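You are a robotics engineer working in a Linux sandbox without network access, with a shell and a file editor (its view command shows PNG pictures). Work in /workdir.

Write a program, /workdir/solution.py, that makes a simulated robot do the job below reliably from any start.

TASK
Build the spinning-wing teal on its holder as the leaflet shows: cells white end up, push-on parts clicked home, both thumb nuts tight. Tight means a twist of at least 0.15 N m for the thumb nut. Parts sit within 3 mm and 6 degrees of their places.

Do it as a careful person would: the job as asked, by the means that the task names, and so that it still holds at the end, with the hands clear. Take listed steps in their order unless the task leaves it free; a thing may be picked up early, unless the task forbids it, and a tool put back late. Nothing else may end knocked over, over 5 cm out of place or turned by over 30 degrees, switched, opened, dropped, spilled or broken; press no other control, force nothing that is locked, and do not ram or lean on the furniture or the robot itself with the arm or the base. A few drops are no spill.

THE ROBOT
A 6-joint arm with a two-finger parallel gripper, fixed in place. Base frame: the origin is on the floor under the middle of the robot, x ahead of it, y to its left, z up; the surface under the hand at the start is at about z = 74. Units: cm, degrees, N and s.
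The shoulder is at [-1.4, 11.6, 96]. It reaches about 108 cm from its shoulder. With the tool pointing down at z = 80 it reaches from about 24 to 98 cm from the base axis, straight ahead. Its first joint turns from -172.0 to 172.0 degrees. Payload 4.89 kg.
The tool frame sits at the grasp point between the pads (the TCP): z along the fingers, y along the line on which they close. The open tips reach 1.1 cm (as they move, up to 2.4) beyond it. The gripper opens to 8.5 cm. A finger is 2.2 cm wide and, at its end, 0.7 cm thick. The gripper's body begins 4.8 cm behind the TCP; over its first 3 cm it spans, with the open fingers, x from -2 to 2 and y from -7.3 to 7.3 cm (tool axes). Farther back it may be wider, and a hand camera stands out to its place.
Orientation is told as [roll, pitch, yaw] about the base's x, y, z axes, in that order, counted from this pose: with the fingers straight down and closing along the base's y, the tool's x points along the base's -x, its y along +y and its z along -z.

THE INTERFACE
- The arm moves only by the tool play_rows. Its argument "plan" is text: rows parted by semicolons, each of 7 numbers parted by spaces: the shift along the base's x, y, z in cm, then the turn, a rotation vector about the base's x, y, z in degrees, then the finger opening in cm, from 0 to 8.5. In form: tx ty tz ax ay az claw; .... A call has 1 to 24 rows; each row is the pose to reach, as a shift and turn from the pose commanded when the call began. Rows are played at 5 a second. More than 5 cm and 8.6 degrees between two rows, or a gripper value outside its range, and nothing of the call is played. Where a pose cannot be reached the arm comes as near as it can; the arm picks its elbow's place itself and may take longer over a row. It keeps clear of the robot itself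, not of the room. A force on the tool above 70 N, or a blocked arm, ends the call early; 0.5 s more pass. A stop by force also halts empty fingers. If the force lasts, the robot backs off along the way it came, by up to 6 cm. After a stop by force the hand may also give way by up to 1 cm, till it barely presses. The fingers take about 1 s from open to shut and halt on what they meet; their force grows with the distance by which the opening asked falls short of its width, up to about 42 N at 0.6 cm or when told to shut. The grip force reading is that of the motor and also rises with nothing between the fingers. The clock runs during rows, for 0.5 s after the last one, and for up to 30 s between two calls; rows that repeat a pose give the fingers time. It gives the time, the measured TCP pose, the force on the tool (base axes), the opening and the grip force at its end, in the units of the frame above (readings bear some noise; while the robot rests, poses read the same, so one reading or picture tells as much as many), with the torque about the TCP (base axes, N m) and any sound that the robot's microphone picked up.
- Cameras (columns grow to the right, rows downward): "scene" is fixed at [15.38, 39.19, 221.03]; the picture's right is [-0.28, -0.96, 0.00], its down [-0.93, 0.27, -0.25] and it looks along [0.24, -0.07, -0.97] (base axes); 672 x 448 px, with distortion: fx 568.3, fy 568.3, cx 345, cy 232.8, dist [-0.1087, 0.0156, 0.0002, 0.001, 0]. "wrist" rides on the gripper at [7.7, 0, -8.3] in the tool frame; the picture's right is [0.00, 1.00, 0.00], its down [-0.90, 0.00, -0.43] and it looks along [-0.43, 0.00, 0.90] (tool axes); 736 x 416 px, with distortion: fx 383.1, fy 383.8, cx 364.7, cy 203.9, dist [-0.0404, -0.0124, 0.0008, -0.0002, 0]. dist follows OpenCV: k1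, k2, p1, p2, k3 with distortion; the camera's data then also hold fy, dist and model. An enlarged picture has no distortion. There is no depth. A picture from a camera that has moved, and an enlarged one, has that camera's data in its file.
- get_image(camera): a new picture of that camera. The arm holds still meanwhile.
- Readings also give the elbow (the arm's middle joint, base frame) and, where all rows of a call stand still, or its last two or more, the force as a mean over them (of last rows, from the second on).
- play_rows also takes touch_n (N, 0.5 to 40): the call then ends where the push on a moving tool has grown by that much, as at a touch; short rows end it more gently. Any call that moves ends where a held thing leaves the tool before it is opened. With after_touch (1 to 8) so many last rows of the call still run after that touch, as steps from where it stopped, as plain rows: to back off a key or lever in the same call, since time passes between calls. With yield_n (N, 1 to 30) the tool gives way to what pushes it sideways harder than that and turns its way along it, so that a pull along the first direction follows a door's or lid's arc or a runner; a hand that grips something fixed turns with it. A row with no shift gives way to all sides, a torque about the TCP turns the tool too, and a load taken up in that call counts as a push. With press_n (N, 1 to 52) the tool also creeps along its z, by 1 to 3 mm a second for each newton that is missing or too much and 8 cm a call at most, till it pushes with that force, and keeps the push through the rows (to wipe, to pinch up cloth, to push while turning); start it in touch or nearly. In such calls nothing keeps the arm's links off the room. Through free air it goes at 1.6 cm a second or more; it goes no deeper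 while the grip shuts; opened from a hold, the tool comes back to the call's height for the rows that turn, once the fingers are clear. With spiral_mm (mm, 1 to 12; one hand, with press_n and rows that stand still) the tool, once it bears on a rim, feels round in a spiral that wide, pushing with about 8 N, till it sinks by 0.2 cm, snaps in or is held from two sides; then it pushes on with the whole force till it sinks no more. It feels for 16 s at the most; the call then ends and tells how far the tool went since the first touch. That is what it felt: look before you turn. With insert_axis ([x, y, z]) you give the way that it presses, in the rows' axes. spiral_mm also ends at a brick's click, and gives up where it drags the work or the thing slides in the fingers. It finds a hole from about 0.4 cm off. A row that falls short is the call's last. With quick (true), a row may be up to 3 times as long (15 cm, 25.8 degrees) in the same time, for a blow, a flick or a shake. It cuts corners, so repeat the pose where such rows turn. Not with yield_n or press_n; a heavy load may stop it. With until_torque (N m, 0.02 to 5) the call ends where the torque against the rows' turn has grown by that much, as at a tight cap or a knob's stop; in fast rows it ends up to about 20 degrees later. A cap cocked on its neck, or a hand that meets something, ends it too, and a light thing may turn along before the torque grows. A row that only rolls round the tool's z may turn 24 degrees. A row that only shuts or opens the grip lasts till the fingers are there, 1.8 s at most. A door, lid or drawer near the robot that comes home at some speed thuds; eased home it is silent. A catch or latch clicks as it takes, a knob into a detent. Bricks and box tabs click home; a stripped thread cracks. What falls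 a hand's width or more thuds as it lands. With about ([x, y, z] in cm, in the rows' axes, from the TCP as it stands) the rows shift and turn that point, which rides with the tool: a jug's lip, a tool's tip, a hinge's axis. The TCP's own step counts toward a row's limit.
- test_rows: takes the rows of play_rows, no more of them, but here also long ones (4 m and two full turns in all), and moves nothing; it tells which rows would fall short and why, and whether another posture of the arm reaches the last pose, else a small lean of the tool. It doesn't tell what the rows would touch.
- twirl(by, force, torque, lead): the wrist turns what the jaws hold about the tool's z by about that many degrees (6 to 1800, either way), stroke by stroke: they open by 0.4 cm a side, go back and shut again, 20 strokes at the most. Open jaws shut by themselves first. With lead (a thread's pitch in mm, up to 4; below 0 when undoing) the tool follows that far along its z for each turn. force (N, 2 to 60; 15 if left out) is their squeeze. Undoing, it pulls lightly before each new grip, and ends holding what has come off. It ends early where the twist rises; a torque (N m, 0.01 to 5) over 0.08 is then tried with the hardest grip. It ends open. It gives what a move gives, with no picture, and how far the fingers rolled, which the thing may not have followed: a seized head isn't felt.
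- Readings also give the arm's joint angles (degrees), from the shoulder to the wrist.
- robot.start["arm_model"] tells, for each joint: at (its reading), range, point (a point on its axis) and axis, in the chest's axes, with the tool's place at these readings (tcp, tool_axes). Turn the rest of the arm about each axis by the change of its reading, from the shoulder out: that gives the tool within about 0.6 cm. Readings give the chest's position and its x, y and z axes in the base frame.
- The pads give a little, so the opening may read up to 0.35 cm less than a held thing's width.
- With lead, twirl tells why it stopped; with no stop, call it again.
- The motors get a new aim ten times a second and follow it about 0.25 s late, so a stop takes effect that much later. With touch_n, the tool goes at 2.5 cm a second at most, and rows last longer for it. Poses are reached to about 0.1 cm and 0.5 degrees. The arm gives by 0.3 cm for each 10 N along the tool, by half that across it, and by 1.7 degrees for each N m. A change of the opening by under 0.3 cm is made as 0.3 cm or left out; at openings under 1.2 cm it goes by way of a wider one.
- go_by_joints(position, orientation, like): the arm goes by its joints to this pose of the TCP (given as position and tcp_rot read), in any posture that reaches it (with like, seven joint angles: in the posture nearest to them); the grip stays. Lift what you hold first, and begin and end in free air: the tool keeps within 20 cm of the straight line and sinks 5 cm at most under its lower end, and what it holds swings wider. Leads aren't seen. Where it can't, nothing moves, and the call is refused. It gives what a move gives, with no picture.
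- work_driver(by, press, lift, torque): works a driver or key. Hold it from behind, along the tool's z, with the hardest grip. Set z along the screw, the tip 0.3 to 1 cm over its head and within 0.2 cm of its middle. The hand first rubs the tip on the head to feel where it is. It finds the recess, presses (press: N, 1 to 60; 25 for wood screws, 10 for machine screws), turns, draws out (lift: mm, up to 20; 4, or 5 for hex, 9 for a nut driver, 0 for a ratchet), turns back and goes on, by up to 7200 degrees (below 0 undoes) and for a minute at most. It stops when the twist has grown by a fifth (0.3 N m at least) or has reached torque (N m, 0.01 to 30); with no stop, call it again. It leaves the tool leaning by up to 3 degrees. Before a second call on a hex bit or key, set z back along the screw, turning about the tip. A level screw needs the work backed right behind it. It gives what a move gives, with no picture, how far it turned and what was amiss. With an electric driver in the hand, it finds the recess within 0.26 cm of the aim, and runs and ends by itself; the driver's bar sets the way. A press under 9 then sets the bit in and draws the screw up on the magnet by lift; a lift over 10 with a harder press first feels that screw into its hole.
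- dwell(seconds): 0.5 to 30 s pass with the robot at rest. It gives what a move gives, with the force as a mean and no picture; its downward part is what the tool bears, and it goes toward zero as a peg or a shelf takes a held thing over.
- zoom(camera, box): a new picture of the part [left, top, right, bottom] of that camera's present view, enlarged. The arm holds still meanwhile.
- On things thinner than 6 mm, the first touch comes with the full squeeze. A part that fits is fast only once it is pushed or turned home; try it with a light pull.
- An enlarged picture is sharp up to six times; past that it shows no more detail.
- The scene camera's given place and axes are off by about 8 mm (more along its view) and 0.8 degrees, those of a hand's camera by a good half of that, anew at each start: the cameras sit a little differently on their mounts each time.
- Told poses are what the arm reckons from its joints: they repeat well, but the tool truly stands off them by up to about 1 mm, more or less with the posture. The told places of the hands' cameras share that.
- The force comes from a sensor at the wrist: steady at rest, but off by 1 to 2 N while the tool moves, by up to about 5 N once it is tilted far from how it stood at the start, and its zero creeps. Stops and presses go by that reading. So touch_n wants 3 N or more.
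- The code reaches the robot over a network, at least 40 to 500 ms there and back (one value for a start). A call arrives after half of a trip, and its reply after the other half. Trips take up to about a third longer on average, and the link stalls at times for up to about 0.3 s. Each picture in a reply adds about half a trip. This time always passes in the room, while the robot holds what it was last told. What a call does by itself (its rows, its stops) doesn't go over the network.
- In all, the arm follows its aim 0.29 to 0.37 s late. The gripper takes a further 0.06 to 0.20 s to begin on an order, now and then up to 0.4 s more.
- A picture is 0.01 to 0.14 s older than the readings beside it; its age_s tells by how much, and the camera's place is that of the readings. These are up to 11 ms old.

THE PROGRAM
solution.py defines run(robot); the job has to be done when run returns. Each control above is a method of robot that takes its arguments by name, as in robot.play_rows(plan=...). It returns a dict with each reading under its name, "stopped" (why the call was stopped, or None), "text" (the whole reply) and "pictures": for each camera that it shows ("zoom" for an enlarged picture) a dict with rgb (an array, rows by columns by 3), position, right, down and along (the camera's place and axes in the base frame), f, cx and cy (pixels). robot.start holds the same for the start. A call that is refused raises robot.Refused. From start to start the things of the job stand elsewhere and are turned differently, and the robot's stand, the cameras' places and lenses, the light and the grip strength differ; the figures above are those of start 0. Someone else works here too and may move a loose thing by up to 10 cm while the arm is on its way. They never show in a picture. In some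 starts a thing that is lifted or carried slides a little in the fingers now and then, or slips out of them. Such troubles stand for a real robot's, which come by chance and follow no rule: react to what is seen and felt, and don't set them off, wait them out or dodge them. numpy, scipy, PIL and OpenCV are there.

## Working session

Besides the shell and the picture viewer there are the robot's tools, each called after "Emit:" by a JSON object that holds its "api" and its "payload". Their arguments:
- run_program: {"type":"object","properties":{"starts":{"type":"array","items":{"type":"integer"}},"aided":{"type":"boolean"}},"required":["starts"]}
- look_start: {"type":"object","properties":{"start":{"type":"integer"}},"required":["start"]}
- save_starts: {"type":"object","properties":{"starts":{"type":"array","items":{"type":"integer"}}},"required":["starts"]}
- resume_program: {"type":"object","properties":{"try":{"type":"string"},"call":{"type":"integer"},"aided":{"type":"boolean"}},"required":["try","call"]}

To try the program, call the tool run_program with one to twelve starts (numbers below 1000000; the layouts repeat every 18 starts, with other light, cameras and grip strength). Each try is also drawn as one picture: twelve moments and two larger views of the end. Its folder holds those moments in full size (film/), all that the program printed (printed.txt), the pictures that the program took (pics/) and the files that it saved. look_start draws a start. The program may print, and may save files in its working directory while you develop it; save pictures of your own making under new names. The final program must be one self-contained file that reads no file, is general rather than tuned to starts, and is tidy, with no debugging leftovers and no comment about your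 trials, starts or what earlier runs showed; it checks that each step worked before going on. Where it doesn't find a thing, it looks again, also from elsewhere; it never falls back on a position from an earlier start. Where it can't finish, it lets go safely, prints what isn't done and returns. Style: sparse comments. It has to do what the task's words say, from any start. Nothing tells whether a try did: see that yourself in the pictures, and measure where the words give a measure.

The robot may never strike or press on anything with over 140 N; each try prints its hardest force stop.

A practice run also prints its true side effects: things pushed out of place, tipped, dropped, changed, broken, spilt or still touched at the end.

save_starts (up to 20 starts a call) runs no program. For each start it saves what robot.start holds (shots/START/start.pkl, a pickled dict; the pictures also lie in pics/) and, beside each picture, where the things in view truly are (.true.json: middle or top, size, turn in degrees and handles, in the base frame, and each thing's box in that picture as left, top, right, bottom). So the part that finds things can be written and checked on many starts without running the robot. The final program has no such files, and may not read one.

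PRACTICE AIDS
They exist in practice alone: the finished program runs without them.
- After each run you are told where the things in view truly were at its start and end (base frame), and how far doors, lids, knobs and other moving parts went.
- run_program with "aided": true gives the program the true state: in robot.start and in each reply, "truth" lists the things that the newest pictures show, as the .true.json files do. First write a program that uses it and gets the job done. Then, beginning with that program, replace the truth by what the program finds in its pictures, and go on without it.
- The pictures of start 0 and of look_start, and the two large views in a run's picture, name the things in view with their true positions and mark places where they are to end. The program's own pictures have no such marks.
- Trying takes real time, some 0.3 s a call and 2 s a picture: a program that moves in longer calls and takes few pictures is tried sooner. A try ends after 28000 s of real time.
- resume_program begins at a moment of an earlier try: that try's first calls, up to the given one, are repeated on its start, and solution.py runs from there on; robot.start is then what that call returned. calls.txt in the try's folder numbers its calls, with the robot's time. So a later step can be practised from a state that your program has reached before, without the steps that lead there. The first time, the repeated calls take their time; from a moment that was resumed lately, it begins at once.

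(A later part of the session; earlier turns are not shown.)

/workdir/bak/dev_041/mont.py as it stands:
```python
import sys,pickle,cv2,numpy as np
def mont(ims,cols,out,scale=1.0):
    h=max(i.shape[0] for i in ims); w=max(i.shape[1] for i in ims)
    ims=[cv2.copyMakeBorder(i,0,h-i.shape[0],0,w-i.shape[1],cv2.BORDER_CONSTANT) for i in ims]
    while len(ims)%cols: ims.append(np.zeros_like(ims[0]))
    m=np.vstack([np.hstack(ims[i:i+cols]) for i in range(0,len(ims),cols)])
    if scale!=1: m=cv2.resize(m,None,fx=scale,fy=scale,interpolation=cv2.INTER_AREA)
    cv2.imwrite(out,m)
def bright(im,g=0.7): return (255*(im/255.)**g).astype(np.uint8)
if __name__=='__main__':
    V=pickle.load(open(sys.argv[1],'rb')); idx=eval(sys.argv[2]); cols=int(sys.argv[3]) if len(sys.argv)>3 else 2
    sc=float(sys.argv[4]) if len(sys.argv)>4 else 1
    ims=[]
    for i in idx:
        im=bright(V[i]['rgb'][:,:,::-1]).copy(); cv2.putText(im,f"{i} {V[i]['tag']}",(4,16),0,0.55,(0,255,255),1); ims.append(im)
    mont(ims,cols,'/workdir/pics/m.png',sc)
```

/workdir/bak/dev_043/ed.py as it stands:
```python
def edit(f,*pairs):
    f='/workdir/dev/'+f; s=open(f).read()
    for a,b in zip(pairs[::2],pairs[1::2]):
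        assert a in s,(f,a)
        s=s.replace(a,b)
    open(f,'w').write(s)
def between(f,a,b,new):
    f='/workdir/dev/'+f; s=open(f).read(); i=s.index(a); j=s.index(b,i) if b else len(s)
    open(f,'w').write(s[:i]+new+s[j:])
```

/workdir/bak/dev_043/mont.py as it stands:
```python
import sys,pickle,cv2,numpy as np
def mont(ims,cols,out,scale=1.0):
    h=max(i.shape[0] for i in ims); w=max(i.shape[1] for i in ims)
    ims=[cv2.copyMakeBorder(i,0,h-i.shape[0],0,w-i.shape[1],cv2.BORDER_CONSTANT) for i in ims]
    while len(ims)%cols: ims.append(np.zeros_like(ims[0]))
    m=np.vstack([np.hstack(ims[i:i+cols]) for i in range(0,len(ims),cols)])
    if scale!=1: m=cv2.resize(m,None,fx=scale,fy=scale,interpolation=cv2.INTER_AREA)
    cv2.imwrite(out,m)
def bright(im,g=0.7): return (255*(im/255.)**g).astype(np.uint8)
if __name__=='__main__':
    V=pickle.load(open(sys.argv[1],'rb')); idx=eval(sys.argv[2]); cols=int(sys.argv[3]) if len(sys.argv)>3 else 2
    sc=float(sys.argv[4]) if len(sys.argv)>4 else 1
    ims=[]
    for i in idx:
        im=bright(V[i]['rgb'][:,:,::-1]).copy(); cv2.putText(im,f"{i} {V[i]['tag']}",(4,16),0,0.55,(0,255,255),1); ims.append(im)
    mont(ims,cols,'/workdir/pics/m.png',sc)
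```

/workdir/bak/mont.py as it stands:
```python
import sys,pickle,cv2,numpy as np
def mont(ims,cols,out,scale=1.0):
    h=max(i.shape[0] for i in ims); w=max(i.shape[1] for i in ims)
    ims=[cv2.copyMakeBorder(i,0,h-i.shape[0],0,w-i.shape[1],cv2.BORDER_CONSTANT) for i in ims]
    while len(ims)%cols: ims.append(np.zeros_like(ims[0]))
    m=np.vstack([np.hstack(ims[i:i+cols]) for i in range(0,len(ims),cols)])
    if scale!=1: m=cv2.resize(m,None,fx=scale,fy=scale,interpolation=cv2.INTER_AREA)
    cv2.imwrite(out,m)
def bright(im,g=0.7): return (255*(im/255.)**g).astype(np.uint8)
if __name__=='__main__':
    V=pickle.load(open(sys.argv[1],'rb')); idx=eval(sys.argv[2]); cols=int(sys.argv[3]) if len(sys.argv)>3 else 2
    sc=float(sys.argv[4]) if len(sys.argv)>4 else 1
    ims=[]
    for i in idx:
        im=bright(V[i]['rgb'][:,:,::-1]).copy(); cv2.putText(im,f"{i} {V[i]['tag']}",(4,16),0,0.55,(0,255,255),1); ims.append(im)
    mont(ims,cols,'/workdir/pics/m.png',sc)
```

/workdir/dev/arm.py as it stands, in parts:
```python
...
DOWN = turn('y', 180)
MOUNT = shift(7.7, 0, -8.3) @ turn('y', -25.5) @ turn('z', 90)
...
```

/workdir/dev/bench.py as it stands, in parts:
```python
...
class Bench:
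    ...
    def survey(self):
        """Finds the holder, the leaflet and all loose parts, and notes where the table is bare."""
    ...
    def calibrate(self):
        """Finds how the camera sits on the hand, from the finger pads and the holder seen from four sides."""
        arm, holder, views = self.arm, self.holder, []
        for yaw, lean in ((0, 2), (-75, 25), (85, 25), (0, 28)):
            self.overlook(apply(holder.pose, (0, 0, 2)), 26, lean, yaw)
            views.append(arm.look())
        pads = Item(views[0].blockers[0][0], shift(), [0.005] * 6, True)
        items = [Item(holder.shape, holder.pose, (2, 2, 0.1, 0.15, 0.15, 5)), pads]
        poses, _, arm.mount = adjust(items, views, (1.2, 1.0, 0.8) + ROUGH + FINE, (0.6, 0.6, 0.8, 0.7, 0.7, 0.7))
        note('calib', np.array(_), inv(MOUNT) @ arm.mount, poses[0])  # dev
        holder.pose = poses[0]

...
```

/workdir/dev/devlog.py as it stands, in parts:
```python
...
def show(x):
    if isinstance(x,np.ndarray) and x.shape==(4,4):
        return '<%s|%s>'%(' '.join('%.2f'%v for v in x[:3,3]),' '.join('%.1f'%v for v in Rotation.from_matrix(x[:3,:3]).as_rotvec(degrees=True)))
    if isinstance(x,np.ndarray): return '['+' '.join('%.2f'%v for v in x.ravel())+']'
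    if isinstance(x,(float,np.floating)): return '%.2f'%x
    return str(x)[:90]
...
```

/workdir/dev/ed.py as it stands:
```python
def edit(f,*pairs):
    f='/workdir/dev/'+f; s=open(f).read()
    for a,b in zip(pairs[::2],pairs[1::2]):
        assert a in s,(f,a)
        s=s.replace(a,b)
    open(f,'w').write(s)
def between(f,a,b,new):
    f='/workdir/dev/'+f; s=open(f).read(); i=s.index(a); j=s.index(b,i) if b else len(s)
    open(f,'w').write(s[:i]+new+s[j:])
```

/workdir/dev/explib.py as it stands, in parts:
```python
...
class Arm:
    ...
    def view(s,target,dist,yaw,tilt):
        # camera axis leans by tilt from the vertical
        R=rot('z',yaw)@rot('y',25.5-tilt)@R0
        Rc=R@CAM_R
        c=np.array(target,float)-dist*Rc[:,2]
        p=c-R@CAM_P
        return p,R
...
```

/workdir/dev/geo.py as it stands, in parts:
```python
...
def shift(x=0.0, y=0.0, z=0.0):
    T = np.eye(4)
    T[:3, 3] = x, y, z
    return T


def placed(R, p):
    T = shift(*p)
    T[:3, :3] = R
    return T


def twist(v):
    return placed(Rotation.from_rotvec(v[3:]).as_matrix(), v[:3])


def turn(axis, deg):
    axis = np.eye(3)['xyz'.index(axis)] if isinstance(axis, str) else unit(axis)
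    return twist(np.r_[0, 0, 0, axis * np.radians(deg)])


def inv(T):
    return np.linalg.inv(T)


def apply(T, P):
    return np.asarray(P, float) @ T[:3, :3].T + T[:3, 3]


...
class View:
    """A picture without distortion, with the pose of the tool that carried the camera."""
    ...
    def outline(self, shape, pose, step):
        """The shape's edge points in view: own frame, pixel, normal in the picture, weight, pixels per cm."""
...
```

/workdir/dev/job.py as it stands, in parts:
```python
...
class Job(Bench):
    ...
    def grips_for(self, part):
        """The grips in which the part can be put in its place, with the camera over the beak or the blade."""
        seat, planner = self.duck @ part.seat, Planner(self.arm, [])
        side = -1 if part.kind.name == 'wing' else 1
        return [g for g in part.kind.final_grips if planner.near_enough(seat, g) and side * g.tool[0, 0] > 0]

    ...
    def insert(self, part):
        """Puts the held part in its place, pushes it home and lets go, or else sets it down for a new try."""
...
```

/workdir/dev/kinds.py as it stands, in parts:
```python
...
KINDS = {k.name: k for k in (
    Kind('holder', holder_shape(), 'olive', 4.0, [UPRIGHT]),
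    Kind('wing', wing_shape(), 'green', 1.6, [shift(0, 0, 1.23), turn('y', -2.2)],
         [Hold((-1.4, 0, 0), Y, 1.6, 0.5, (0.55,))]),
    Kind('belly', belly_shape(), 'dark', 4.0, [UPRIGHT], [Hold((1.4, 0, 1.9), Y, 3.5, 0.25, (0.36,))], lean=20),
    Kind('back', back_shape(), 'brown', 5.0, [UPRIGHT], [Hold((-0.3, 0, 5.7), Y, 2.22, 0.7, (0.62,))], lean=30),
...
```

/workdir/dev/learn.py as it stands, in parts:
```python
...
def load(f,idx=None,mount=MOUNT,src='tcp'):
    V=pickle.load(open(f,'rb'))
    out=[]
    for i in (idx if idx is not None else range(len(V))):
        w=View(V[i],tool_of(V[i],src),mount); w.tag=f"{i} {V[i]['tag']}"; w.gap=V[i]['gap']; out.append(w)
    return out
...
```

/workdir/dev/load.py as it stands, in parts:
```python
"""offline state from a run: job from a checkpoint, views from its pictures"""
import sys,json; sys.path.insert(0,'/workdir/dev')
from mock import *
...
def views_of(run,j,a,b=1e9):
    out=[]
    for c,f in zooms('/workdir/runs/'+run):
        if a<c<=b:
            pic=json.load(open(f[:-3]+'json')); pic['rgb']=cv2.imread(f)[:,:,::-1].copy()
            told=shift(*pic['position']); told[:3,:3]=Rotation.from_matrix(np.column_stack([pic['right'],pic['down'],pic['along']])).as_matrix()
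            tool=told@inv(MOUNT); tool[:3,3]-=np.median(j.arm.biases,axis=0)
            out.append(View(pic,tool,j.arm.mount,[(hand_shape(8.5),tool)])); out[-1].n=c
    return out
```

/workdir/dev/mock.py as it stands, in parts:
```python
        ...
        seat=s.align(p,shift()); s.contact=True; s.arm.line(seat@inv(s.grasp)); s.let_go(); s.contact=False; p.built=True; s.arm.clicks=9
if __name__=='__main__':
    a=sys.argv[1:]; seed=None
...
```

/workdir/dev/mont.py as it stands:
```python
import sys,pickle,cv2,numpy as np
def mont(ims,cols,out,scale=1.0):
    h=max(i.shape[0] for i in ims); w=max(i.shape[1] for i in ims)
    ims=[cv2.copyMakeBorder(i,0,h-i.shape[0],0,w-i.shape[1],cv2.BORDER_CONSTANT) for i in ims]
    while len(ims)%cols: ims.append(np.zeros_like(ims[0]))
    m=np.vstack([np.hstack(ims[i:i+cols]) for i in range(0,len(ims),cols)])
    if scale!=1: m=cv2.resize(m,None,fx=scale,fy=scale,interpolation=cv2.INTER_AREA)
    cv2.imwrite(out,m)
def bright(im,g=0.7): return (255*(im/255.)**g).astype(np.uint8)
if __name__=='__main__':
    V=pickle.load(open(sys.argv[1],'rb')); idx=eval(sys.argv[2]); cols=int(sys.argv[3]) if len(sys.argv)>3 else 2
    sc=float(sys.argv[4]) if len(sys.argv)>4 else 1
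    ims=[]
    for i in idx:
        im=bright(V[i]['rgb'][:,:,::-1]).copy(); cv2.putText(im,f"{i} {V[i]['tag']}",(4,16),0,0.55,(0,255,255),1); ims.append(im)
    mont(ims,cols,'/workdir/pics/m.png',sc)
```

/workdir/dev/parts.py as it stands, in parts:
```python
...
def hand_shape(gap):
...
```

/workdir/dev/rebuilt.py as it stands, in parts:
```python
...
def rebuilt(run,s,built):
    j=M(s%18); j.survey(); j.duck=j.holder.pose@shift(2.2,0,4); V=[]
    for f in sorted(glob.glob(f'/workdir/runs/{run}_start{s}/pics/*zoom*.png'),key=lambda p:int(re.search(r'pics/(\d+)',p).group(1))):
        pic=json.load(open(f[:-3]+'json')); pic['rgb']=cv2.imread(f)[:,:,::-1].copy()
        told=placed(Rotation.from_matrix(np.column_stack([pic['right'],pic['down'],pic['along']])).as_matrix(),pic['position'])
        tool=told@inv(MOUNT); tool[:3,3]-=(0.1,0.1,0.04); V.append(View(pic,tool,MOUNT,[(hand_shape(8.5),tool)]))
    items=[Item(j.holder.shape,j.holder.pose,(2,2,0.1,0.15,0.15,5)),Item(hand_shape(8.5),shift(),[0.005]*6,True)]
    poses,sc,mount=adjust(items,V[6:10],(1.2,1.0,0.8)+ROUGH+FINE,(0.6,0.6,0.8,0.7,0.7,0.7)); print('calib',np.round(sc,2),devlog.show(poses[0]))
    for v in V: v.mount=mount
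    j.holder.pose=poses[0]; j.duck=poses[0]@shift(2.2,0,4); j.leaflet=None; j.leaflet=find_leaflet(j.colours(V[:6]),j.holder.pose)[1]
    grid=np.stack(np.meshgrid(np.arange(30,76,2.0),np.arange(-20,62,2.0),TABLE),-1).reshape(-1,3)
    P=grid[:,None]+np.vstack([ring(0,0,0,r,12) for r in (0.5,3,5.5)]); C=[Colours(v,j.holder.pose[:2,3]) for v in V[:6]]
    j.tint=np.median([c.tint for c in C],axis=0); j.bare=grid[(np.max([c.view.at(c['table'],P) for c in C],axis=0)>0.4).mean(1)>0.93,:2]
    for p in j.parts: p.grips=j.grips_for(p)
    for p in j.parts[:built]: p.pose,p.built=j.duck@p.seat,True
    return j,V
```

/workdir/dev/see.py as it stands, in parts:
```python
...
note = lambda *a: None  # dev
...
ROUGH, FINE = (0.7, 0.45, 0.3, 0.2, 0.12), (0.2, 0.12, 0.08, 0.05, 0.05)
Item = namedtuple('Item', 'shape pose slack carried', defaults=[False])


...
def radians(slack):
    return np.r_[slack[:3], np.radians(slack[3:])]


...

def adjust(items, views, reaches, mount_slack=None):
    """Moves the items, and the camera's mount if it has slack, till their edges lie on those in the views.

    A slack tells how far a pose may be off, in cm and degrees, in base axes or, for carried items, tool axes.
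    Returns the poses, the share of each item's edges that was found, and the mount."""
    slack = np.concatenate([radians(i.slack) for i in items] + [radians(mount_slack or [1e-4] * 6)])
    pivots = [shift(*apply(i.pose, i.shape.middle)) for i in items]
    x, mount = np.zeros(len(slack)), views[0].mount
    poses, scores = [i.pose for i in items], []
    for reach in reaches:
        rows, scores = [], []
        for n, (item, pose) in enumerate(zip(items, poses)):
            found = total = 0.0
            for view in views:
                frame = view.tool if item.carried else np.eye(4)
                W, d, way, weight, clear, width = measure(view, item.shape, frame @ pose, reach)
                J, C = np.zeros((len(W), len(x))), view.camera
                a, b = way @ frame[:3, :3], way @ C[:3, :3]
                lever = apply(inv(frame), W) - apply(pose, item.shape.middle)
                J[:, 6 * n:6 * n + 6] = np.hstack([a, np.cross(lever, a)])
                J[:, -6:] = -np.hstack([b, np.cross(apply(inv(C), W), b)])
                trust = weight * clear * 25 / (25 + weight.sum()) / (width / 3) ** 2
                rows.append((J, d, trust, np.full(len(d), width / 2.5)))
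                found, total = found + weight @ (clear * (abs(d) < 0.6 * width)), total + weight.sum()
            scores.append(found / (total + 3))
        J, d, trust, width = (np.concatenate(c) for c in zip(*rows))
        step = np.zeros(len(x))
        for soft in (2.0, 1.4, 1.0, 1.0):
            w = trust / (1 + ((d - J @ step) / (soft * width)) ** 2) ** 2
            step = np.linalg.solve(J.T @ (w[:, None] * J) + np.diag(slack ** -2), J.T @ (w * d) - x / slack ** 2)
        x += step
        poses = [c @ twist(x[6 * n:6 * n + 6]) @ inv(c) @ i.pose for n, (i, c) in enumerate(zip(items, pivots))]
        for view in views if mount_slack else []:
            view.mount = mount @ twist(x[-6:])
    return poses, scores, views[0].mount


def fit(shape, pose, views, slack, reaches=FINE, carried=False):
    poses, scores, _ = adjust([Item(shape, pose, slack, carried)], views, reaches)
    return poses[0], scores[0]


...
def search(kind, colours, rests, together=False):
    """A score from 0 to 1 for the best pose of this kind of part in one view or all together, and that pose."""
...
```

```bash
cd /workdir && cat > dev/replay.py <<'E'
"""the real survey on a built run's own pictures"""
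import sys; sys.path.insert(0,'/workdir/dev')
from load import *
import bench, job as jobmod
def pics(run,s):
    for f in sorted(glob.glob(f'/workdir/runs/{run}_start{s}/pics/*zoom*.png'),key=lambda p:int(re.search(r'pics/(\d+)',p).group(1))):
        pic=json.load(open(f[:-3]+'json')); pic['rgb']=cv2.imread(f)[:,:,::-1].copy(); yield pic
def replay(run,s,say=True):
    r=R(); r.Refused=KeyError; r.start=pickle.load(open(f'/workdir/shots/{s%18}/start.pkl','rb'))
    j=Job(r); it=pics(run,s); j.V=[]
    def look(*a):
        pic=next(it); told=placed(Rotation.from_matrix(np.column_stack([pic['right'],pic['down'],pic['along']])).as_matrix(),pic['position'])
        tool=told@inv(MOUNT); tool[:3,3]-=(0.1,0.1,0.04); j.V.append(View(pic,tool,j.arm.mount,[(hand_shape(8.5),tool)])); return j.V[-1]
    j.arm.look=look; j.overlook=lambda *a,**k:None
    bench.note=lambda *a,**k:print(s,*map(devlog.show,a)) if say and (a[0]=='calib' or a[1]=='holder') else None
    j.survey(); j.duck=j.holder.pose@shift(2.2,0,4)
    with suppress(StopIteration):
        while True: look()
    for p in j.parts: p.grips=j.grips_for(p)
    return j,j.V
if __name__=='__main__':
    for s in sys.argv[2:]: replay(sys.argv[1],int(s))
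E
nproc; for s in 159 160 161 164; do python3 dev/replay.py 043 $s & done; wait
```

```text
2
161 spot holder 0.83 <61.32 19.43 73.98|0.2 0.0 179.9>
161 calib [0.82 0.91] <-0.59 -0.08 -0.94|-0.1 0.1 -0.0> <61.67 18.94 73.98|-0.3 -0.2 -180.0>
160 spot holder 0.84 <51.82 23.76 73.98|-0.0 -0.0 -179.9>
160 calib [0.84 0.92] <0.07 -0.19 -0.82|-0.4 -0.0 0.0> <51.77 23.88 73.96|-0.2 -0.1 -180.0>
164 spot holder 0.92 <61.25 28.41 74.02|0.0 0.0 179.5>
164 calib [0.87 0.92] <0.39 0.31 0.30|-0.2 0.2 -0.5> <61.68 28.91 74.01|0.1 0.1 180.0>
159 spot holder 0.63 <51.18 12.19 73.99|-0.0 0.0 -179.6>
159 calib [0.24 0.89] <0.43 0.29 -1.04|-0.1 -0.3 0.2> <51.84 12.69 73.96|-0.0 0.0 -179.9>
```

```bash
cd /workdir && cat > /tmp/g.py <<'E'
import sys; sys.path.insert(0,'/workdir/dev')
from replay import *
from mont import mont
j,V=replay('043',159,False)
pickle.dump([(v.rgb,v.f,v.centre,v.tool) for v in V[:10]],open('/tmp/v159.pkl','wb'))
for st in ((51.27,13.95),(51.8,14),(51.8,13.6),(51.8,14.4),(52.3,14)):
    for v in V: v.mount=MOUNT
    items=[Item(j.holder.shape,shift(*st,74)@turn('z',180),(2,2,0.1,0.15,0.15,5)),Item(hand_shape(8.5),shift(),[0.005]*6,True)]
    poses,sc,mount=adjust(items,V[6:10],(1.2,1.0,0.8)+ROUGH+FINE,(0.6,0.6,0.8,0.7,0.7,0.7)); print(st,'calib',np.round(sc,2),devlog.show(poses[0]),devlog.show(inv(MOUNT)@mount))
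    if st==(51.27,13.95):
        ims=[]
        for v in V[6:10]:
            im=v.rgb[:,:,::-1].copy(); im=cv2.resize(im,None,fx=3,fy=3,interpolation=cv2.INTER_CUBIC)
            for p in v.outline(j.holder.shape,poses[0],0.1)[1]: cv2.circle(im,(int(3*p[0]+1),int(3*p[1]+1)),1,(255,0,255),-1)
            ims.append(im[250:950,750:1450])
        mont(ims,2,'/workdir/pics/m.png',0.8)
E
python3 /tmp/g.py; grep -i holder runs/043_start159/printed.txt | head
```

```text
(51.27, 13.95) calib [0.47 0.9 ] <51.83 13.97 73.93|-0.0 -0.1 180.0> <0.44 0.30 -1.04|-0.1 -0.3 0.2>
(51.8, 14) calib [0.47 0.9 ] <51.83 13.97 73.93|-0.0 -0.1 180.0> <0.44 0.30 -1.04|-0.1 -0.3 0.2>
(51.8, 13.6) calib [0.47 0.9 ] <51.83 13.97 73.93|-0.0 -0.1 180.0> <0.44 0.30 -1.04|-0.1 -0.3 0.2>
(51.8, 14.4) calib [0.47 0.9 ] <51.83 13.97 73.93|-0.0 -0.1 180.0> <0.44 0.30 -1.04|-0.1 -0.3 0.2>
(52.3, 14) calib [0.47 0.89] <51.83 13.97 73.93|-0.0 -0.1 180.0> <0.44 0.30 -1.04|-0.1 -0.3 0.2>
```

View /workdir/pics/m.png

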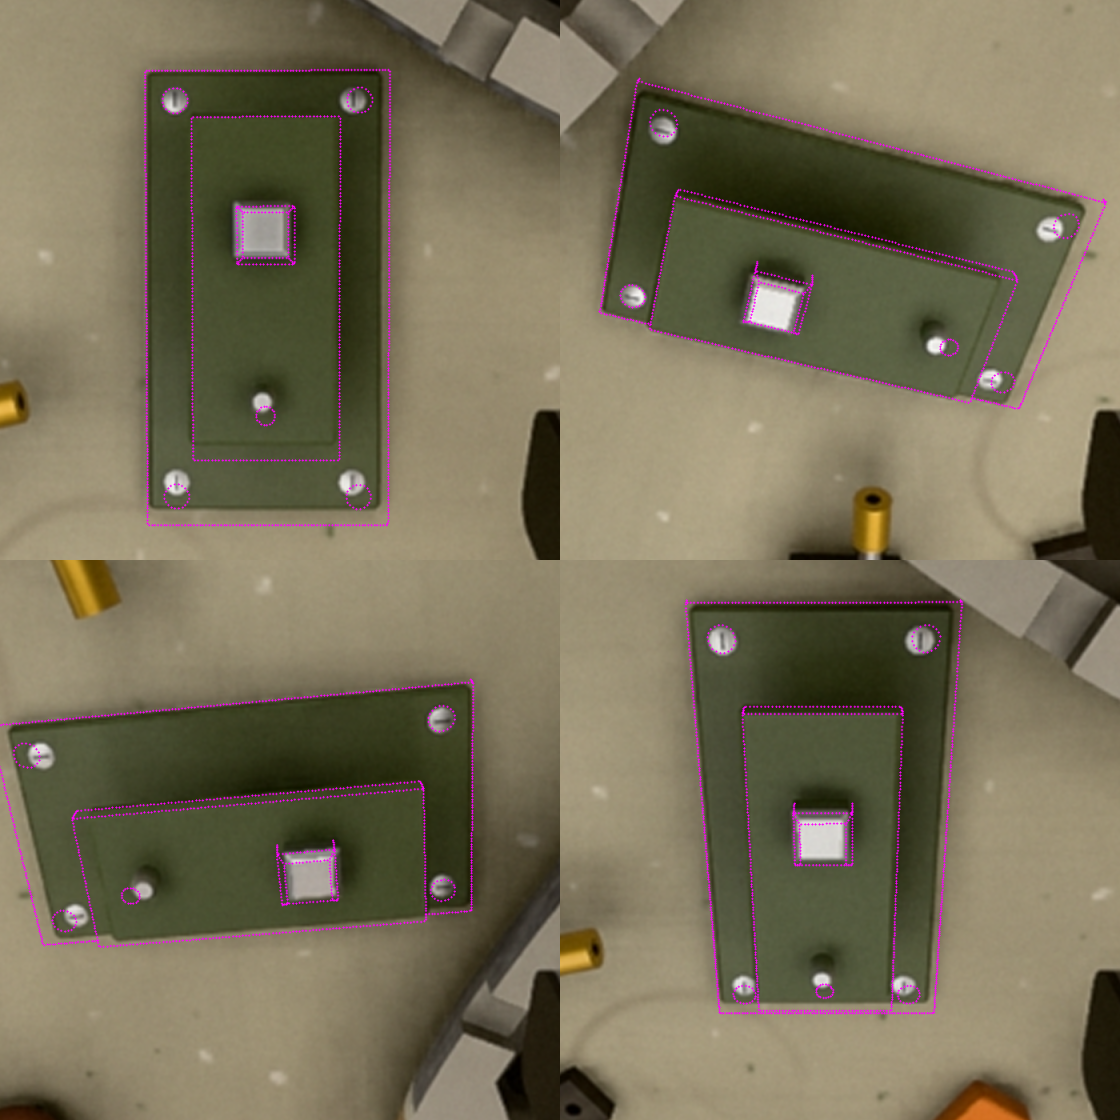

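```bash
cd /workdir && cat > /tmp/g.py <<'E'
import sys; sys.path.insert(0,'/workdir/dev')
from replay import *
D=pickle.load(open('/tmp/v159.pkl','rb'))
def views(k=1.0): return [View(dict(rgb=r,f=f*k,cx=c[0],cy=c[1]),t,MOUNT,[(hand_shape(8.5),t)]) for r,f,c,t in D[6:10]]
H=KINDS['holder'].shape; P=Item(hand_shape(8.5),shift(),[0.005]*6,True); RE=(1.2,1.0,0.8)+ROUGH+FINE
def go(n,items,V,sl=(0.6,0.6,0.8,0.7,0.7,0.7)):
    poses,sc,mount=adjust(items,V,RE,sl); print(n,np.round(sc,2),devlog.show(poses[0]),devlog.show(inv(MOUNT)@mount))
h=shift(51.8,14,74)@turn('z',180)
go('holder only',[Item(H,h,(2,2,0.1,0.15,0.15,5))],views())
go('holder only, z free',[Item(H,h,(2,2,2,0.15,0.15,5))],views())
go('pads only',[P],views())
go('both, z free',[Item(H,h,(2,2,2,0.15,0.15,5)),P],views())
for k in (0.94,0.96,0.98,1.02): go('f*%.2f'%k,[Item(H,h,(2,2,0.1,0.15,0.15,5)),P],views(k))
E
python3 /tmp/g.py; for s in 158 159 160 161 162 163 164 165 166 167 168 169; do python3 -c "
import json; a=json.load(open('runs/043_start$s/pics/000_wrist.json')); b=json.load(open('runs/043_start$s/pics/002_zoom.json')); print($s,a['f'],a.get('fy'),a['cx'],a['cy'],a.get('dist'),a['position'],'|',b['f'],b['cx'],b['cy'])"; done
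```

```text
holder only [0.84] <51.61 13.87 73.95|-0.1 -0.0 -179.7> <0.22 0.18 -1.98|-0.4 0.2 -0.1>
holder only, z free [0.84] <51.61 13.87 73.91|-0.1 -0.0 -179.7> <0.22 0.16 -1.95|-0.4 0.2 -0.1>
pads only [0.89] <0.00 -0.00 0.00|-0.0 -0.0 -0.0> <0.40 0.31 -1.04|-0.0 -0.1 0.2>
both, z free [0.63 0.89] <51.59 13.88 73.05|0.1 0.1 180.0> <0.41 0.50 -1.11|0.9 -0.2 0.2>
f*0.94 [0.83 0.87] <51.63 13.88 73.98|0.0 0.0 180.0> <0.41 0.21 -0.29|-0.4 -0.2 0.2>
f*0.96 [0.75 0.89] <51.58 13.88 73.80|0.1 0.0 180.0> <0.41 0.28 -0.56|-0.1 -0.2 0.2>
f*0.98 [0.61 0.89] <51.73 13.89 73.81|0.0 -0.1 180.0> <0.44 0.31 -0.81|0.0 -0.3 0.2>
f*1.02 [0.45 0.89] <51.90 14.02 73.95|0.0 0.1 -180.0> <0.44 0.32 -1.28|-0.0 -0.3 0.2>
158 383.1 383.8 364.7 203.9 [-0.0404, -0.0124, 0.0008, -0.0002, 0] [44.6, 3.34, 118.4] | 350.2 363.4 204.3
159 383.1 383.8 364.7 203.9 [-0.0404, -0.0124, 0.0008, -0.0002, 0] [29.26, 32.17, 117.05] | 350.2 363.4 204.3
160 383.1 383.8 364.7 203.9 [-0.0404, -0.0124, 0.0008, -0.0002, 0] [35.74, 43.67, 113.8] | 350.2 363.4 204.3
161 383.1 383.8 364.7 203.9 [-0.0404, -0.0124, 0.0008, -0.0002, 0] [25.89, 47.5, 112.5] | 350.2 363.4 204.3
162 383.1 383.8 364.7 203.9 [-0.0404, -0.0124, 0.0008, -0.0002, 0] [34.66, 38.19, 116.21] | 350.2 363.4 204.3
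163 383.1 383.8 364.7 203.9 [-0.0404, -0.0124, 0.0008, -0.0002, 0] [8.44, 49.12, 115.65] | 350.2 363.4 204.3
164 383.1 383.8 364.7 203.9 [-0.0404, -0.0124, 0.0008, -0.0002, 0] [48.16, -4.19, 113.81] | 350.2 363.4 204.3
165 383.1 383.8 364.7 203.9 [-0.0404, -0.0124, 0.0008, -0.0002, 0] [44.48, 20.51, 110.37] | 350.2 363.4 204.3
166 383.1 383.8 364.7 203.9 [-0.0404, -0.0124, 0.0008, -0.0002, 0] [32.46, 37.45, 109.89] | 350.2 363.4 204.3
167 383.1 383.8 364.7 203.9 [-0.0404, -0.0124, 0.0008, -0.0002, 0] [54.72, 9.85, 115.46] | 350.2 363.4 204.3
168 383.1 383.8 364.7 203.9 [-0.0404, -0.0124, 0.0008, -0.0002, 0] [50.42, 3.89, 118.24] | 350.2 363.4 204.3
169 383.1 383.8 364.7 203.9 [-0.0404, -0.0124, 0.0008, -0.0002, 0] [42.72, 35.81, 108.03] | 350.2 363.4 204.3
```

```bash
cd /workdir && python3 - <<'E'
import sys; sys.path.insert(0,'dev')
from ed import *
edit('dev/see.py',
'''def adjust(items, views, reaches, mount_slack=None):
    """Moves the items, and the camera's mount if it has slack, till their edges lie on those in the views.

    A slack tells how far a pose may be off, in cm and degrees, in base axes or, for carried items, tool axes.
    Returns the poses, the share of each item's edges that was found, and the mount."""
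    slack = np.concatenate([radians(i.slack) for i in items] + [radians(mount_slack or [1e-4] * 6)])
''','''def adjust(items, views, reaches, calibrating=False):
    """Moves the items, and if calibrating the camera too, till their edges lie on those in the views.

    A slack tells how far a pose may be off, in cm and degrees, in base axes or, for carried items, tool axes.
    Returns the poses, the share of each item's edges that was found, and the camera's mount, stretched across
    the view by the error in the focal length."""
    slack = np.concatenate([radians(i.slack) for i in items] + [CAMERA_SLACK * (1 if calibrating else 1e-4)])
''',
'''                J[:, 6 * n:6 * n + 6] = np.hstack([a, np.cross(lever, a)])
                J[:, -6:] = -np.hstack([b, np.cross(apply(inv(C), W), b)])
''','''                J[:, 6 * n:6 * n + 6] = np.hstack([a, np.cross(lever, a)])
                J[:, -7:] = np.hstack([-b, np.cross(b, seen), b[:, 2:] * seen[:, 2:]])
''',
'''                lever = apply(inv(frame), W) - apply(pose, item.shape.middle)
''','''                lever, seen = apply(inv(frame), W) - apply(pose, item.shape.middle), apply(inv(C), W)
''',
'''        for view in views if mount_slack else []:
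            view.mount = mount @ twist(x[-6:])
''','''        for view in views if calibrating else []:
            view.mount = mount @ twist(x[-7:-1]) @ np.diag([1 + x[-1], 1 + x[-1], 1, 1])
''',
'''Item = namedtuple('Item', 'shape pose slack carried', defaults=[False])
''','''CAMERA_SLACK = np.r_[0.6, 0.6, 0.8, np.radians([0.7, 0.7, 0.7]), 0.03]
Item = namedtuple('Item', 'shape pose slack carried', defaults=[False])
''')
edit('dev/bench.py',"(1.2, 1.0, 0.8) + ROUGH + FINE, (0.6, 0.6, 0.8, 0.7, 0.7, 0.7))","(1.2, 1.0, 0.8) + ROUGH + FINE, True)",
"note('calib', np.array(_), inv(MOUNT) @ arm.mount, poses[0])","note('calib', np.array(_), inv(MOUNT) @ arm.mount, 100 * np.linalg.norm(arm.mount[:3, 0]), poses[0])")
E
cat > /tmp/g.py <<'E'
import sys; sys.path.insert(0,'/workdir/dev')
from replay import *
import see
H=KINDS['holder'].shape; P=Item(hand_shape(8.5),shift(),[0.005]*6,True); RE=(1.2,1.0,0.8)+ROUGH+FINE
for d in sorted(glob.glob(f'/workdir/runs/{sys.argv[1]}_start*')):
    run,s=re.search(r'(\d+)_start(\d+)',d).groups(); PP=list(islice(pics(run,s),6,10)); out=[]
    for fs in (1e-5,0.03):
        see.CAMERA_SLACK[-1]=fs; V=[]
        for pic in PP:
            told=placed(Rotation.from_matrix(np.column_stack([pic['right'],pic['down'],pic['along']])).as_matrix(),pic['position'])
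            tool=told@inv(MOUNT); tool[:3,3]-=(0.1,0.1,0.04); V.append(View(pic,tool,MOUNT,[(hand_shape(8.5),tool)]))
        c=apply(V[0].camera,(0,0,26)); poses,sc,m=adjust([Item(H,shift(*c[:2],74)@turn('z',180),(2,2,0.1,0.15,0.15,5)),P],V,RE,True)
        out.append('%s z%5.2f k%.3f %s'%(np.round(sc,2),(inv(MOUNT)@m)[2,3],np.linalg.norm(m[:3,0]),np.round(poses[0][:3,3],2)))
    print(s,' | '.join(out),flush=True)
E
python3 /tmp/g.py 043 > /tmp/o1 & python3 /tmp/g.py 037 > /tmp/o2; wait; cat /tmp/o1 /tmp/o2
```

```text
Traceback (most recent call last):
  File "<stdin>", line 3, in <module>
  File "/workdir/dev/ed.py", line 2, in edit
    f='/workdir/dev/'+f; s=open(f).read()
                           ~~~~^^^
FileNotFoundError: [Errno 2] No such file or directory: '/workdir/dev/dev/see.py'
Traceback (most recent call last):
  File "/tmp/g.py", line 8, in <module>
    see.CAMERA_SLACK[-1]=fs; V=[]
    ^^^^^^^^^^^^^^^^
AttributeError: module 'see' has no attribute 'CAMERA_SLACK'
Traceback (most recent call last):
  File "/tmp/g.py", line 8, in <module>
    see.CAMERA_SLACK[-1]=fs; V=[]
    ^^^^^^^^^^^^^^^^
AttributeError: module 'see' has no attribute 'CAMERA_SLACK'
```

```bash
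cd /workdir && python3 - <<'E'
import sys; sys.path.insert(0,'dev')
from ed import *
edit('see.py',
'''def adjust(items, views, reaches, mount_slack=None):
    """Moves the items, and the camera's mount if it has slack, till their edges lie on those in the views.

    A slack tells how far a pose may be off, in cm and degrees, in base axes or, for carried items, tool axes.
    Returns the poses, the share of each item's edges that was found, and the mount."""
    slack = np.concatenate([radians(i.slack) for i in items] + [radians(mount_slack or [1e-4] * 6)])
''','''def adjust(items, views, reaches, calibrating=False):
    """Moves the items, and if calibrating the camera too, till their edges lie on those in the views.

    A slack tells how far a pose may be off, in cm and degrees, in base axes or, for carried items, tool axes.
    Returns the poses, the share of each item's edges that was found, and the camera's mount, stretched across
    the view by the error in the focal length."""
    slack = np.concatenate([radians(i.slack) for i in items] + [CAMERA_SLACK * (1 if calibrating else 1e-4)])
''',
'''                J[:, 6 * n:6 * n + 6] = np.hstack([a, np.cross(lever, a)])
                J[:, -6:] = -np.hstack([b, np.cross(apply(inv(C), W), b)])
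''','''                J[:, 6 * n:6 * n + 6] = np.hstack([a, np.cross(lever, a)])
                J[:, -7:] = np.hstack([-b, np.cross(b, seen), b[:, 2:] * seen[:, 2:]])
''',
'''                lever = apply(inv(frame), W) - apply(pose, item.shape.middle)
''','''                lever, seen = apply(inv(frame), W) - apply(pose, item.shape.middle), apply(inv(C), W)
''',
'''        for view in views if mount_slack else []:
            view.mount = mount @ twist(x[-6:])
''','''        for view in views if calibrating else []:
            view.mount = mount @ twist(x[-7:-1]) @ np.diag([1 + x[-1], 1 + x[-1], 1, 1])
''',
'''Item = namedtuple('Item', 'shape pose slack carried', defaults=[False])
''','''CAMERA_SLACK = np.r_[0.6, 0.6, 0.8, np.radians([0.7, 0.7, 0.7]), 0.03]
Item = namedtuple('Item', 'shape pose slack carried', defaults=[False])
''')
edit('bench.py',"(1.2, 1.0, 0.8) + ROUGH + FINE, (0.6, 0.6, 0.8, 0.7, 0.7, 0.7))","(1.2, 1.0, 0.8) + ROUGH + FINE, True)",
"note('calib', np.array(_), inv(MOUNT) @ arm.mount, poses[0])","note('calib', np.array(_), inv(MOUNT) @ arm.mount, 100 * np.linalg.norm(arm.mount[:3, 0]), poses[0])")
E
python3 /tmp/g.py 043 > /tmp/o1 & python3 /tmp/g.py 037 > /tmp/o2; wait; cat /tmp/o1 /tmp/o2
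```

```text
158 [0.85 0.9 ] z-0.88 k1.000 [61.79 23.77 74.05] | [0.85 0.9 ] z-0.90 k0.998 [61.79 23.77 74.04]
159 [0.47 0.9 ] z-1.04 k1.000 [51.83 13.97 73.93] | [0.82 0.89] z-0.33 k1.060 [51.63 13.88 73.96]
160 [0.84 0.92] z-0.82 k1.000 [51.77 23.88 73.96] | [0.84 0.92] z-0.84 k0.999 [51.77 23.88 73.95]
161 [0.81 0.91] z-0.94 k1.000 [61.67 18.94 73.99] | [0.82 0.91] z-0.96 k0.999 [61.67 18.94 73.98]
162 [0.82 0.9 ] z 0.52 k1.000 [61.65 18.8  73.99] | [0.82 0.9 ] z 0.54 k1.001 [61.65 18.8  74.  ]
163 [0.81 0.9 ] z-1.03 k1.000 [66.63 23.78 73.81] | [0.85 0.9 ] z-0.81 k1.017 [66.64 23.79 73.96]
164 [0.86 0.92] z 0.30 k1.000 [61.68 28.92 74.  ] | [0.86 0.92] z 0.26 k0.997 [61.68 28.91 73.98]
165 [0.89 0.9 ] z-0.00 k1.000 [66.77 28.74 74.  ] | [0.9 0.9] z-0.04 k0.997 [66.77 28.74 73.97]
166 [0.85 0.92] z-0.29 k1.000 [61.8  18.86 73.92] | [0.85 0.92] z-0.29 k1.000 [61.8  18.86 73.92]
167 [0.76 0.88] z 0.42 k1.000 [56.75 18.85 74.01] | [0.78 0.88] z 0.37 k0.995 [56.75 18.85 73.96]
168 [0.77 0.84] z 0.00 k1.000 [66.58  9.08 73.98] | [0.78 0.84] z-0.04 k0.997 [66.58  9.07 73.96]
169 [0.81 0.85] z 0.11 k1.000 [66.81 14.04 74.04] | [0.81 0.85] z 0.09 k0.998 [66.81 14.04 74.03]
122 [0.84 0.93] z-0.58 k1.000 [61.7  23.99 73.99] | [0.85 0.93] z-0.60 k0.999 [61.7  23.99 73.98]
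123 [0.82 0.88] z-0.12 k1.000 [51.79 13.98 73.98] | [0.82 0.88] z-0.11 k1.001 [51.79 13.98 73.99]
124 [0.89 0.91] z 0.56 k1.000 [51.83 23.84 74.05] | [0.9  0.91] z 0.54 k0.998 [51.83 23.84 74.04]
125 [0.82 0.91] z 0.03 k1.000 [61.66 18.83 74.01] | [0.82 0.91] z 0.03 k1.000 [61.66 18.83 74.01]
126 [0.88 0.9 ] z 0.72 k1.000 [61.62 18.97 73.97] | [0.88 0.9 ] z 0.71 k0.998 [61.62 18.97 73.95]
127 [0.85 0.91] z-1.04 k1.000 [66.56 24.08 74.01] | [0.84 0.91] z-1.01 k1.003 [66.56 24.08 74.04]
128 [0.81 0.87] z 0.28 k1.000 [61.83 28.93 74.01] | [0.81 0.87] z 0.25 k0.998 [61.83 28.93 73.99]
129 [0.83 0.87] z-0.02 k1.000 [66.72 28.87 73.95] | [0.84 0.87] z-0.04 k0.998 [66.72 28.87 73.94]
130 [0.86 0.92] z 0.36 k1.000 [61.8  18.83 73.98] | [0.86 0.91] z 0.35 k0.999 [61.8  18.83 73.97]
131 [0.75 0.92] z 0.02 k1.000 [56.82 18.84 73.98] | [0.75 0.92] z-0.00 k0.998 [56.82 18.84 73.96]
132 [0.78 0.87] z 0.11 k1.000 [66.69  8.87 74.  ] | [0.78 0.87] z 0.07 k0.997 [66.69  8.87 73.97]
133 [0.77 0.83] z 0.73 k1.000 [66.71 14.03 74.05] | [0.77 0.83] z 0.70 k0.997 [66.71 14.03 74.02]
```

Emit:
{"api": "save_starts", "payload": {"starts": [159,163,141]}}

```text
shots/159: start.pkl, pics/000_scene.true.json, pics/000_wrist.true.json
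shots/163: start.pkl, pics/000_scene.true.json, pics/000_wrist.true.json
shots/141: start.pkl, pics/000_scene.true.json, pics/000_wrist.true.json
```

```bash
cd /workdir && python3 - <<'E'
import json,pickle
D={}
for s in (15,141,159,1,163):
    t=json.load(open(f'shots/{s}/pics/000_scene.true.json')); t=t if isinstance(t,list) else t.get('things',t)
    D[s]=t
print(D[159][0])
for s in D:
    print(s,[(x['name'][:8],x.get('size')) for x in D[s] if any(k in x['name'] for k in('holder','belly','back','motor','head','bridge'))])
    st=pickle.load(open(f'shots/{s}/start.pkl','rb')); print('   ',st['finger_gap'],st['chest position'],st['pictures']['wrist']['f'],st['pictures']['scene']['f'])
E
```

```text
{'name': 'battery cell', 'centre': [33.2, 39.6, 75.6], 'size': [1.6, 1.6, 3.2], 'yaw': -34.0, 'tilt': 0, 'foot_top_z': [74.0, 77.2], 'box': [269, 204, 277, 219]}
15 [('back she', [27.0, 11.0, 6.4]), ('belly sh', [26.6, 11.0, 8.9]), ('wing mot', [4.6, 8.6, 4.4]), ('battery ', [3.6, 6.2, 1.1]), ('teal hea', [7.8, 3.3, 5.1])]
    8.53 [0.01, 0.02, 95.98] 383.1 478.4
141 [('back she', [27.0, 11.0, 6.4]), ('belly sh', [26.6, 11.0, 8.9]), ('wing mot', [4.6, 8.6, 4.4]), ('battery ', [3.6, 6.2, 1.1]), ('teal hea', [7.8, 3.3, 5.1])]
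    8.52 [0.0, -0.0, 96.0] 383.1 533.9
159 [('back she', [27.0, 11.0, 6.4]), ('belly sh', [26.6, 11.0, 8.9]), ('wing mot', [4.6, 8.6, 4.4]), ('battery ', [3.6, 6.2, 1.1]), ('teal hea', [7.8, 3.3, 5.1])]
    8.52 [0.0, -0.0, 96.0] 383.1 505.8
1 [('back she', [27.0, 11.0, 6.4]), ('belly sh', [26.6, 11.0, 8.9]), ('wing mot', [4.6, 8.6, 4.4]), ('battery ', [3.6, 6.2, 1.1]), ('teal hea', [7.8, 3.3, 5.1])]
    8.5 [0.01, 0.02, 96.0] 383.1 534.9
163 [('back she', [27.0, 11.0, 6.4]), ('belly sh', [26.6, 11.0, 8.9]), ('wing mot', [4.6, 8.6, 4.4]), ('battery ', [3.6, 6.2, 1.1]), ('teal hea', [7.8, 3.3, 5.1])]
    8.51 [-0.0, -0.01, 96.0] 383.1 461.4
```

```bash
cd /workdir && cat > /tmp/g2.py <<'E'
import sys; sys.path.insert(0,'/workdir/dev')
from replay import *
import see
H=KINDS['holder'].shape; P=Item(hand_shape(8.5),shift(),[0.005]*6,True); RE=(1.2,1.0,0.8)+ROUGH+FINE
for s in (159,163,158):
  PP=list(islice(pics('043',s),0,10))
  for name,fs,pads in (('f free',0.03,[P]),('no pads',1e-5,[])):
    see.CAMERA_SLACK[-1]=fs; V=[]
    for pic in PP:
        told=placed(Rotation.from_matrix(np.column_stack([pic['right'],pic['down'],pic['along']])).as_matrix(),pic['position'])
        tool=told@inv(MOUNT); tool[:3,3]-=(0.1,0.1,0.04); V.append(View(pic,tool,MOUNT,[(hand_shape(8.5),tool)]))
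    c=apply(V[6].camera,(0,0,26)); poses,sc,m=adjust([Item(H,shift(*c[:2],74)@turn('z',180),(2,2,0.1,0.15,0.15,5))]+pads,V[6:],RE,True)
    o=[]
    for v in V[:6]:
        v.mount=m
        if len(v.outline(H,poses[0],0.2)[0])>150:
            p,q=fit(H,poses[0],[v],(2,2,0.01,0.01,0.01,1),(1.2,1.0,0.8)+ROUGH); o.append('%.2f %s'%(q,np.round((p-poses[0])[:2,3],2)))
    print(s,name,np.round(sc,2),devlog.show(inv(MOUNT)@m),'%.3f'%np.linalg.norm(m[:3,0]),o)
E
python3 /tmp/g2.py; (python3 /tmp/g.py 034; python3 /tmp/g.py 041) > /tmp/o1 & python3 /tmp/g.py 042 > /tmp/o2; wait; cat /tmp/o1 /tmp/o2 | awk '{for(i=1;i<=NF;i++) if($i ~ /^k/) k=$i; printf "%s:%s ",$1,k}'
```

```text
159 f free [0.82 0.89] <0.41 0.22 -0.33|-0.3 -0.2 0.2> 1.060 ['0.78 [-0.02 -0.17]', '0.68 [ 0.27 -0.56]', '0.61 [ 0.09 -0.03]', '0.84 [-0.05 -0.03]', '0.72 [-0.13  0.15]', '0.66 [0.08 0.45]']
159 no pads [0.84] <0.22 0.18 -1.98|-0.4 0.2 -0.1> 1.000 ['0.77 [0.38 0.65]', '0.79 [0.22 0.72]', '0.90 [0.1  0.19]', '0.91 [0.19 0.04]', '0.72 [-0.08 -0.03]', '0.77 [-0.07  0.15]']
163 f free [0.85 0.9 ] <0.04 0.10 -0.81|-0.4 0.0 0.1> 1.017 ['0.82 [ 0.09 -0.1 ]', '0.88 [ 0.07 -0.15]', '0.80 [0.22 0.01]', '0.86 [ 0.07 -0.04]', '0.80 [-0.07 -0.01]', '0.83 [-0.13  0.09]']
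163 no pads [0.85] <-0.09 0.06 -1.29|-0.5 0.3 -0.0> 1.000 ['0.80 [0.19 0.28]', '0.90 [0.06 0.37]', '0.80 [0.04 0.14]', '0.88 [0.06 0.02]', '0.77 [-0.15 -0.02]', '0.80 [-0.25  0.14]']
158 f free [0.85 0.9 ] <-0.35 0.08 -0.90|-0.1 0.4 0.4> 0.998 ['0.73 [-0.15 -0.37]', '0.77 [-0.   -0.34]', '0.91 [ 0.03 -0.04]', '0.86 [ 0.01 -0.05]', '0.67 [-0.04  0.09]', '0.73 [0.06 0.19]']
158 no pads [0.85] <-0.41 -0.04 -0.79|-0.3 0.5 0.3> 1.000 ['0.74 [-0.09 -0.17]', '0.77 [ 0.02 -0.26]', '0.92 [ 0.1  -0.01]', '0.86 [0.13 0.01]', '0.68 [0.04 0.15]', '0.74 [0.16 0.26]']
100:k1.002 101:k1.000 102:k1.005 103:k1.003 104:k1.000 105:k1.001 106:k0.997 107:k0.999 108:k0.997 109:k0.995 41:k1.000 67:k0.999 134:k0.998 135:k0.996 136:k0.997 137:k0.999 138:k1.000 139:k1.000 140:k0.997 141:k0.998 142:k0.999 143:k0.998 144:k0.999 145:k0.998 146:k0.999 147:k0.999 148:k0.997 149:k1.001 150:k0.997 151:k0.999 152:k0.996 153:k0.999 154:k1.001 155:k0.998 156:k0.997 157:k1.000 
```

```bash
cd /workdir && cat > /tmp/g3.py <<'E'
import sys; sys.path.insert(0,'/workdir/dev')
from replay import *
for s in list(range(18))+[141,159,163]:
    st=pickle.load(open(f'/workdir/shots/{s}/start.pkl','rb')); pic=st['pictures']['wrist']
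    T=placed(Rotation.from_euler('xyz',st['tcp_rot'],degrees=True).as_matrix(),st['position'])@DOWN
    told=placed(Rotation.from_matrix(np.column_stack([pic['right'],pic['down'],pic['along']])).as_matrix(),pic['position'])
    print(s,devlog.show(inv(MOUNT)@inv(T)@told),end='\n' if s%2 else '   ')
E
python3 /tmp/g3.py
```

```text
0 <0.11 0.11 0.02|-0.0 -0.1 0.0>   1 <-0.06 0.16 0.04|0.1 0.0 -0.1>
2 <-0.07 0.09 -0.02|-0.0 -0.1 -0.0>   3 <0.10 -0.02 -0.03|-0.0 -0.0 -0.0>
4 <-0.00 0.13 0.03|-0.0 0.1 0.0>   5 <-0.05 -0.09 -0.03|0.0 0.1 -0.0>
6 <-0.09 -0.05 -0.05|0.1 -0.0 0.1>   7 <0.02 0.10 0.04|0.1 0.0 0.0>
8 <0.02 -0.22 -0.05|-0.0 -0.1 0.0>   9 <-0.13 0.02 0.02|0.0 0.0 0.0>
10 <0.15 0.02 -0.02|0.1 0.1 -0.0>   11 <-0.10 0.05 0.00|-0.1 -0.1 0.0>
12 <-0.15 0.07 0.02|0.0 -0.0 0.0>   13 <-0.06 0.09 0.03|-0.0 0.0 -0.1>
14 <-0.09 0.07 0.01|0.1 0.0 0.0>   15 <0.06 0.13 0.03|0.0 -0.1 0.0>
16 <-0.07 -0.07 -0.06|-0.0 0.0 -0.1>   17 <-0.00 -0.08 -0.05|0.1 -0.0 0.0>
141 <-0.13 -0.04 -0.05|-0.0 -0.0 -0.0>
159 <0.02 -0.09 0.95|0.0 0.0 0.0>
163 <-0.06 -0.07 0.24|0.0 0.0 -0.1>
```

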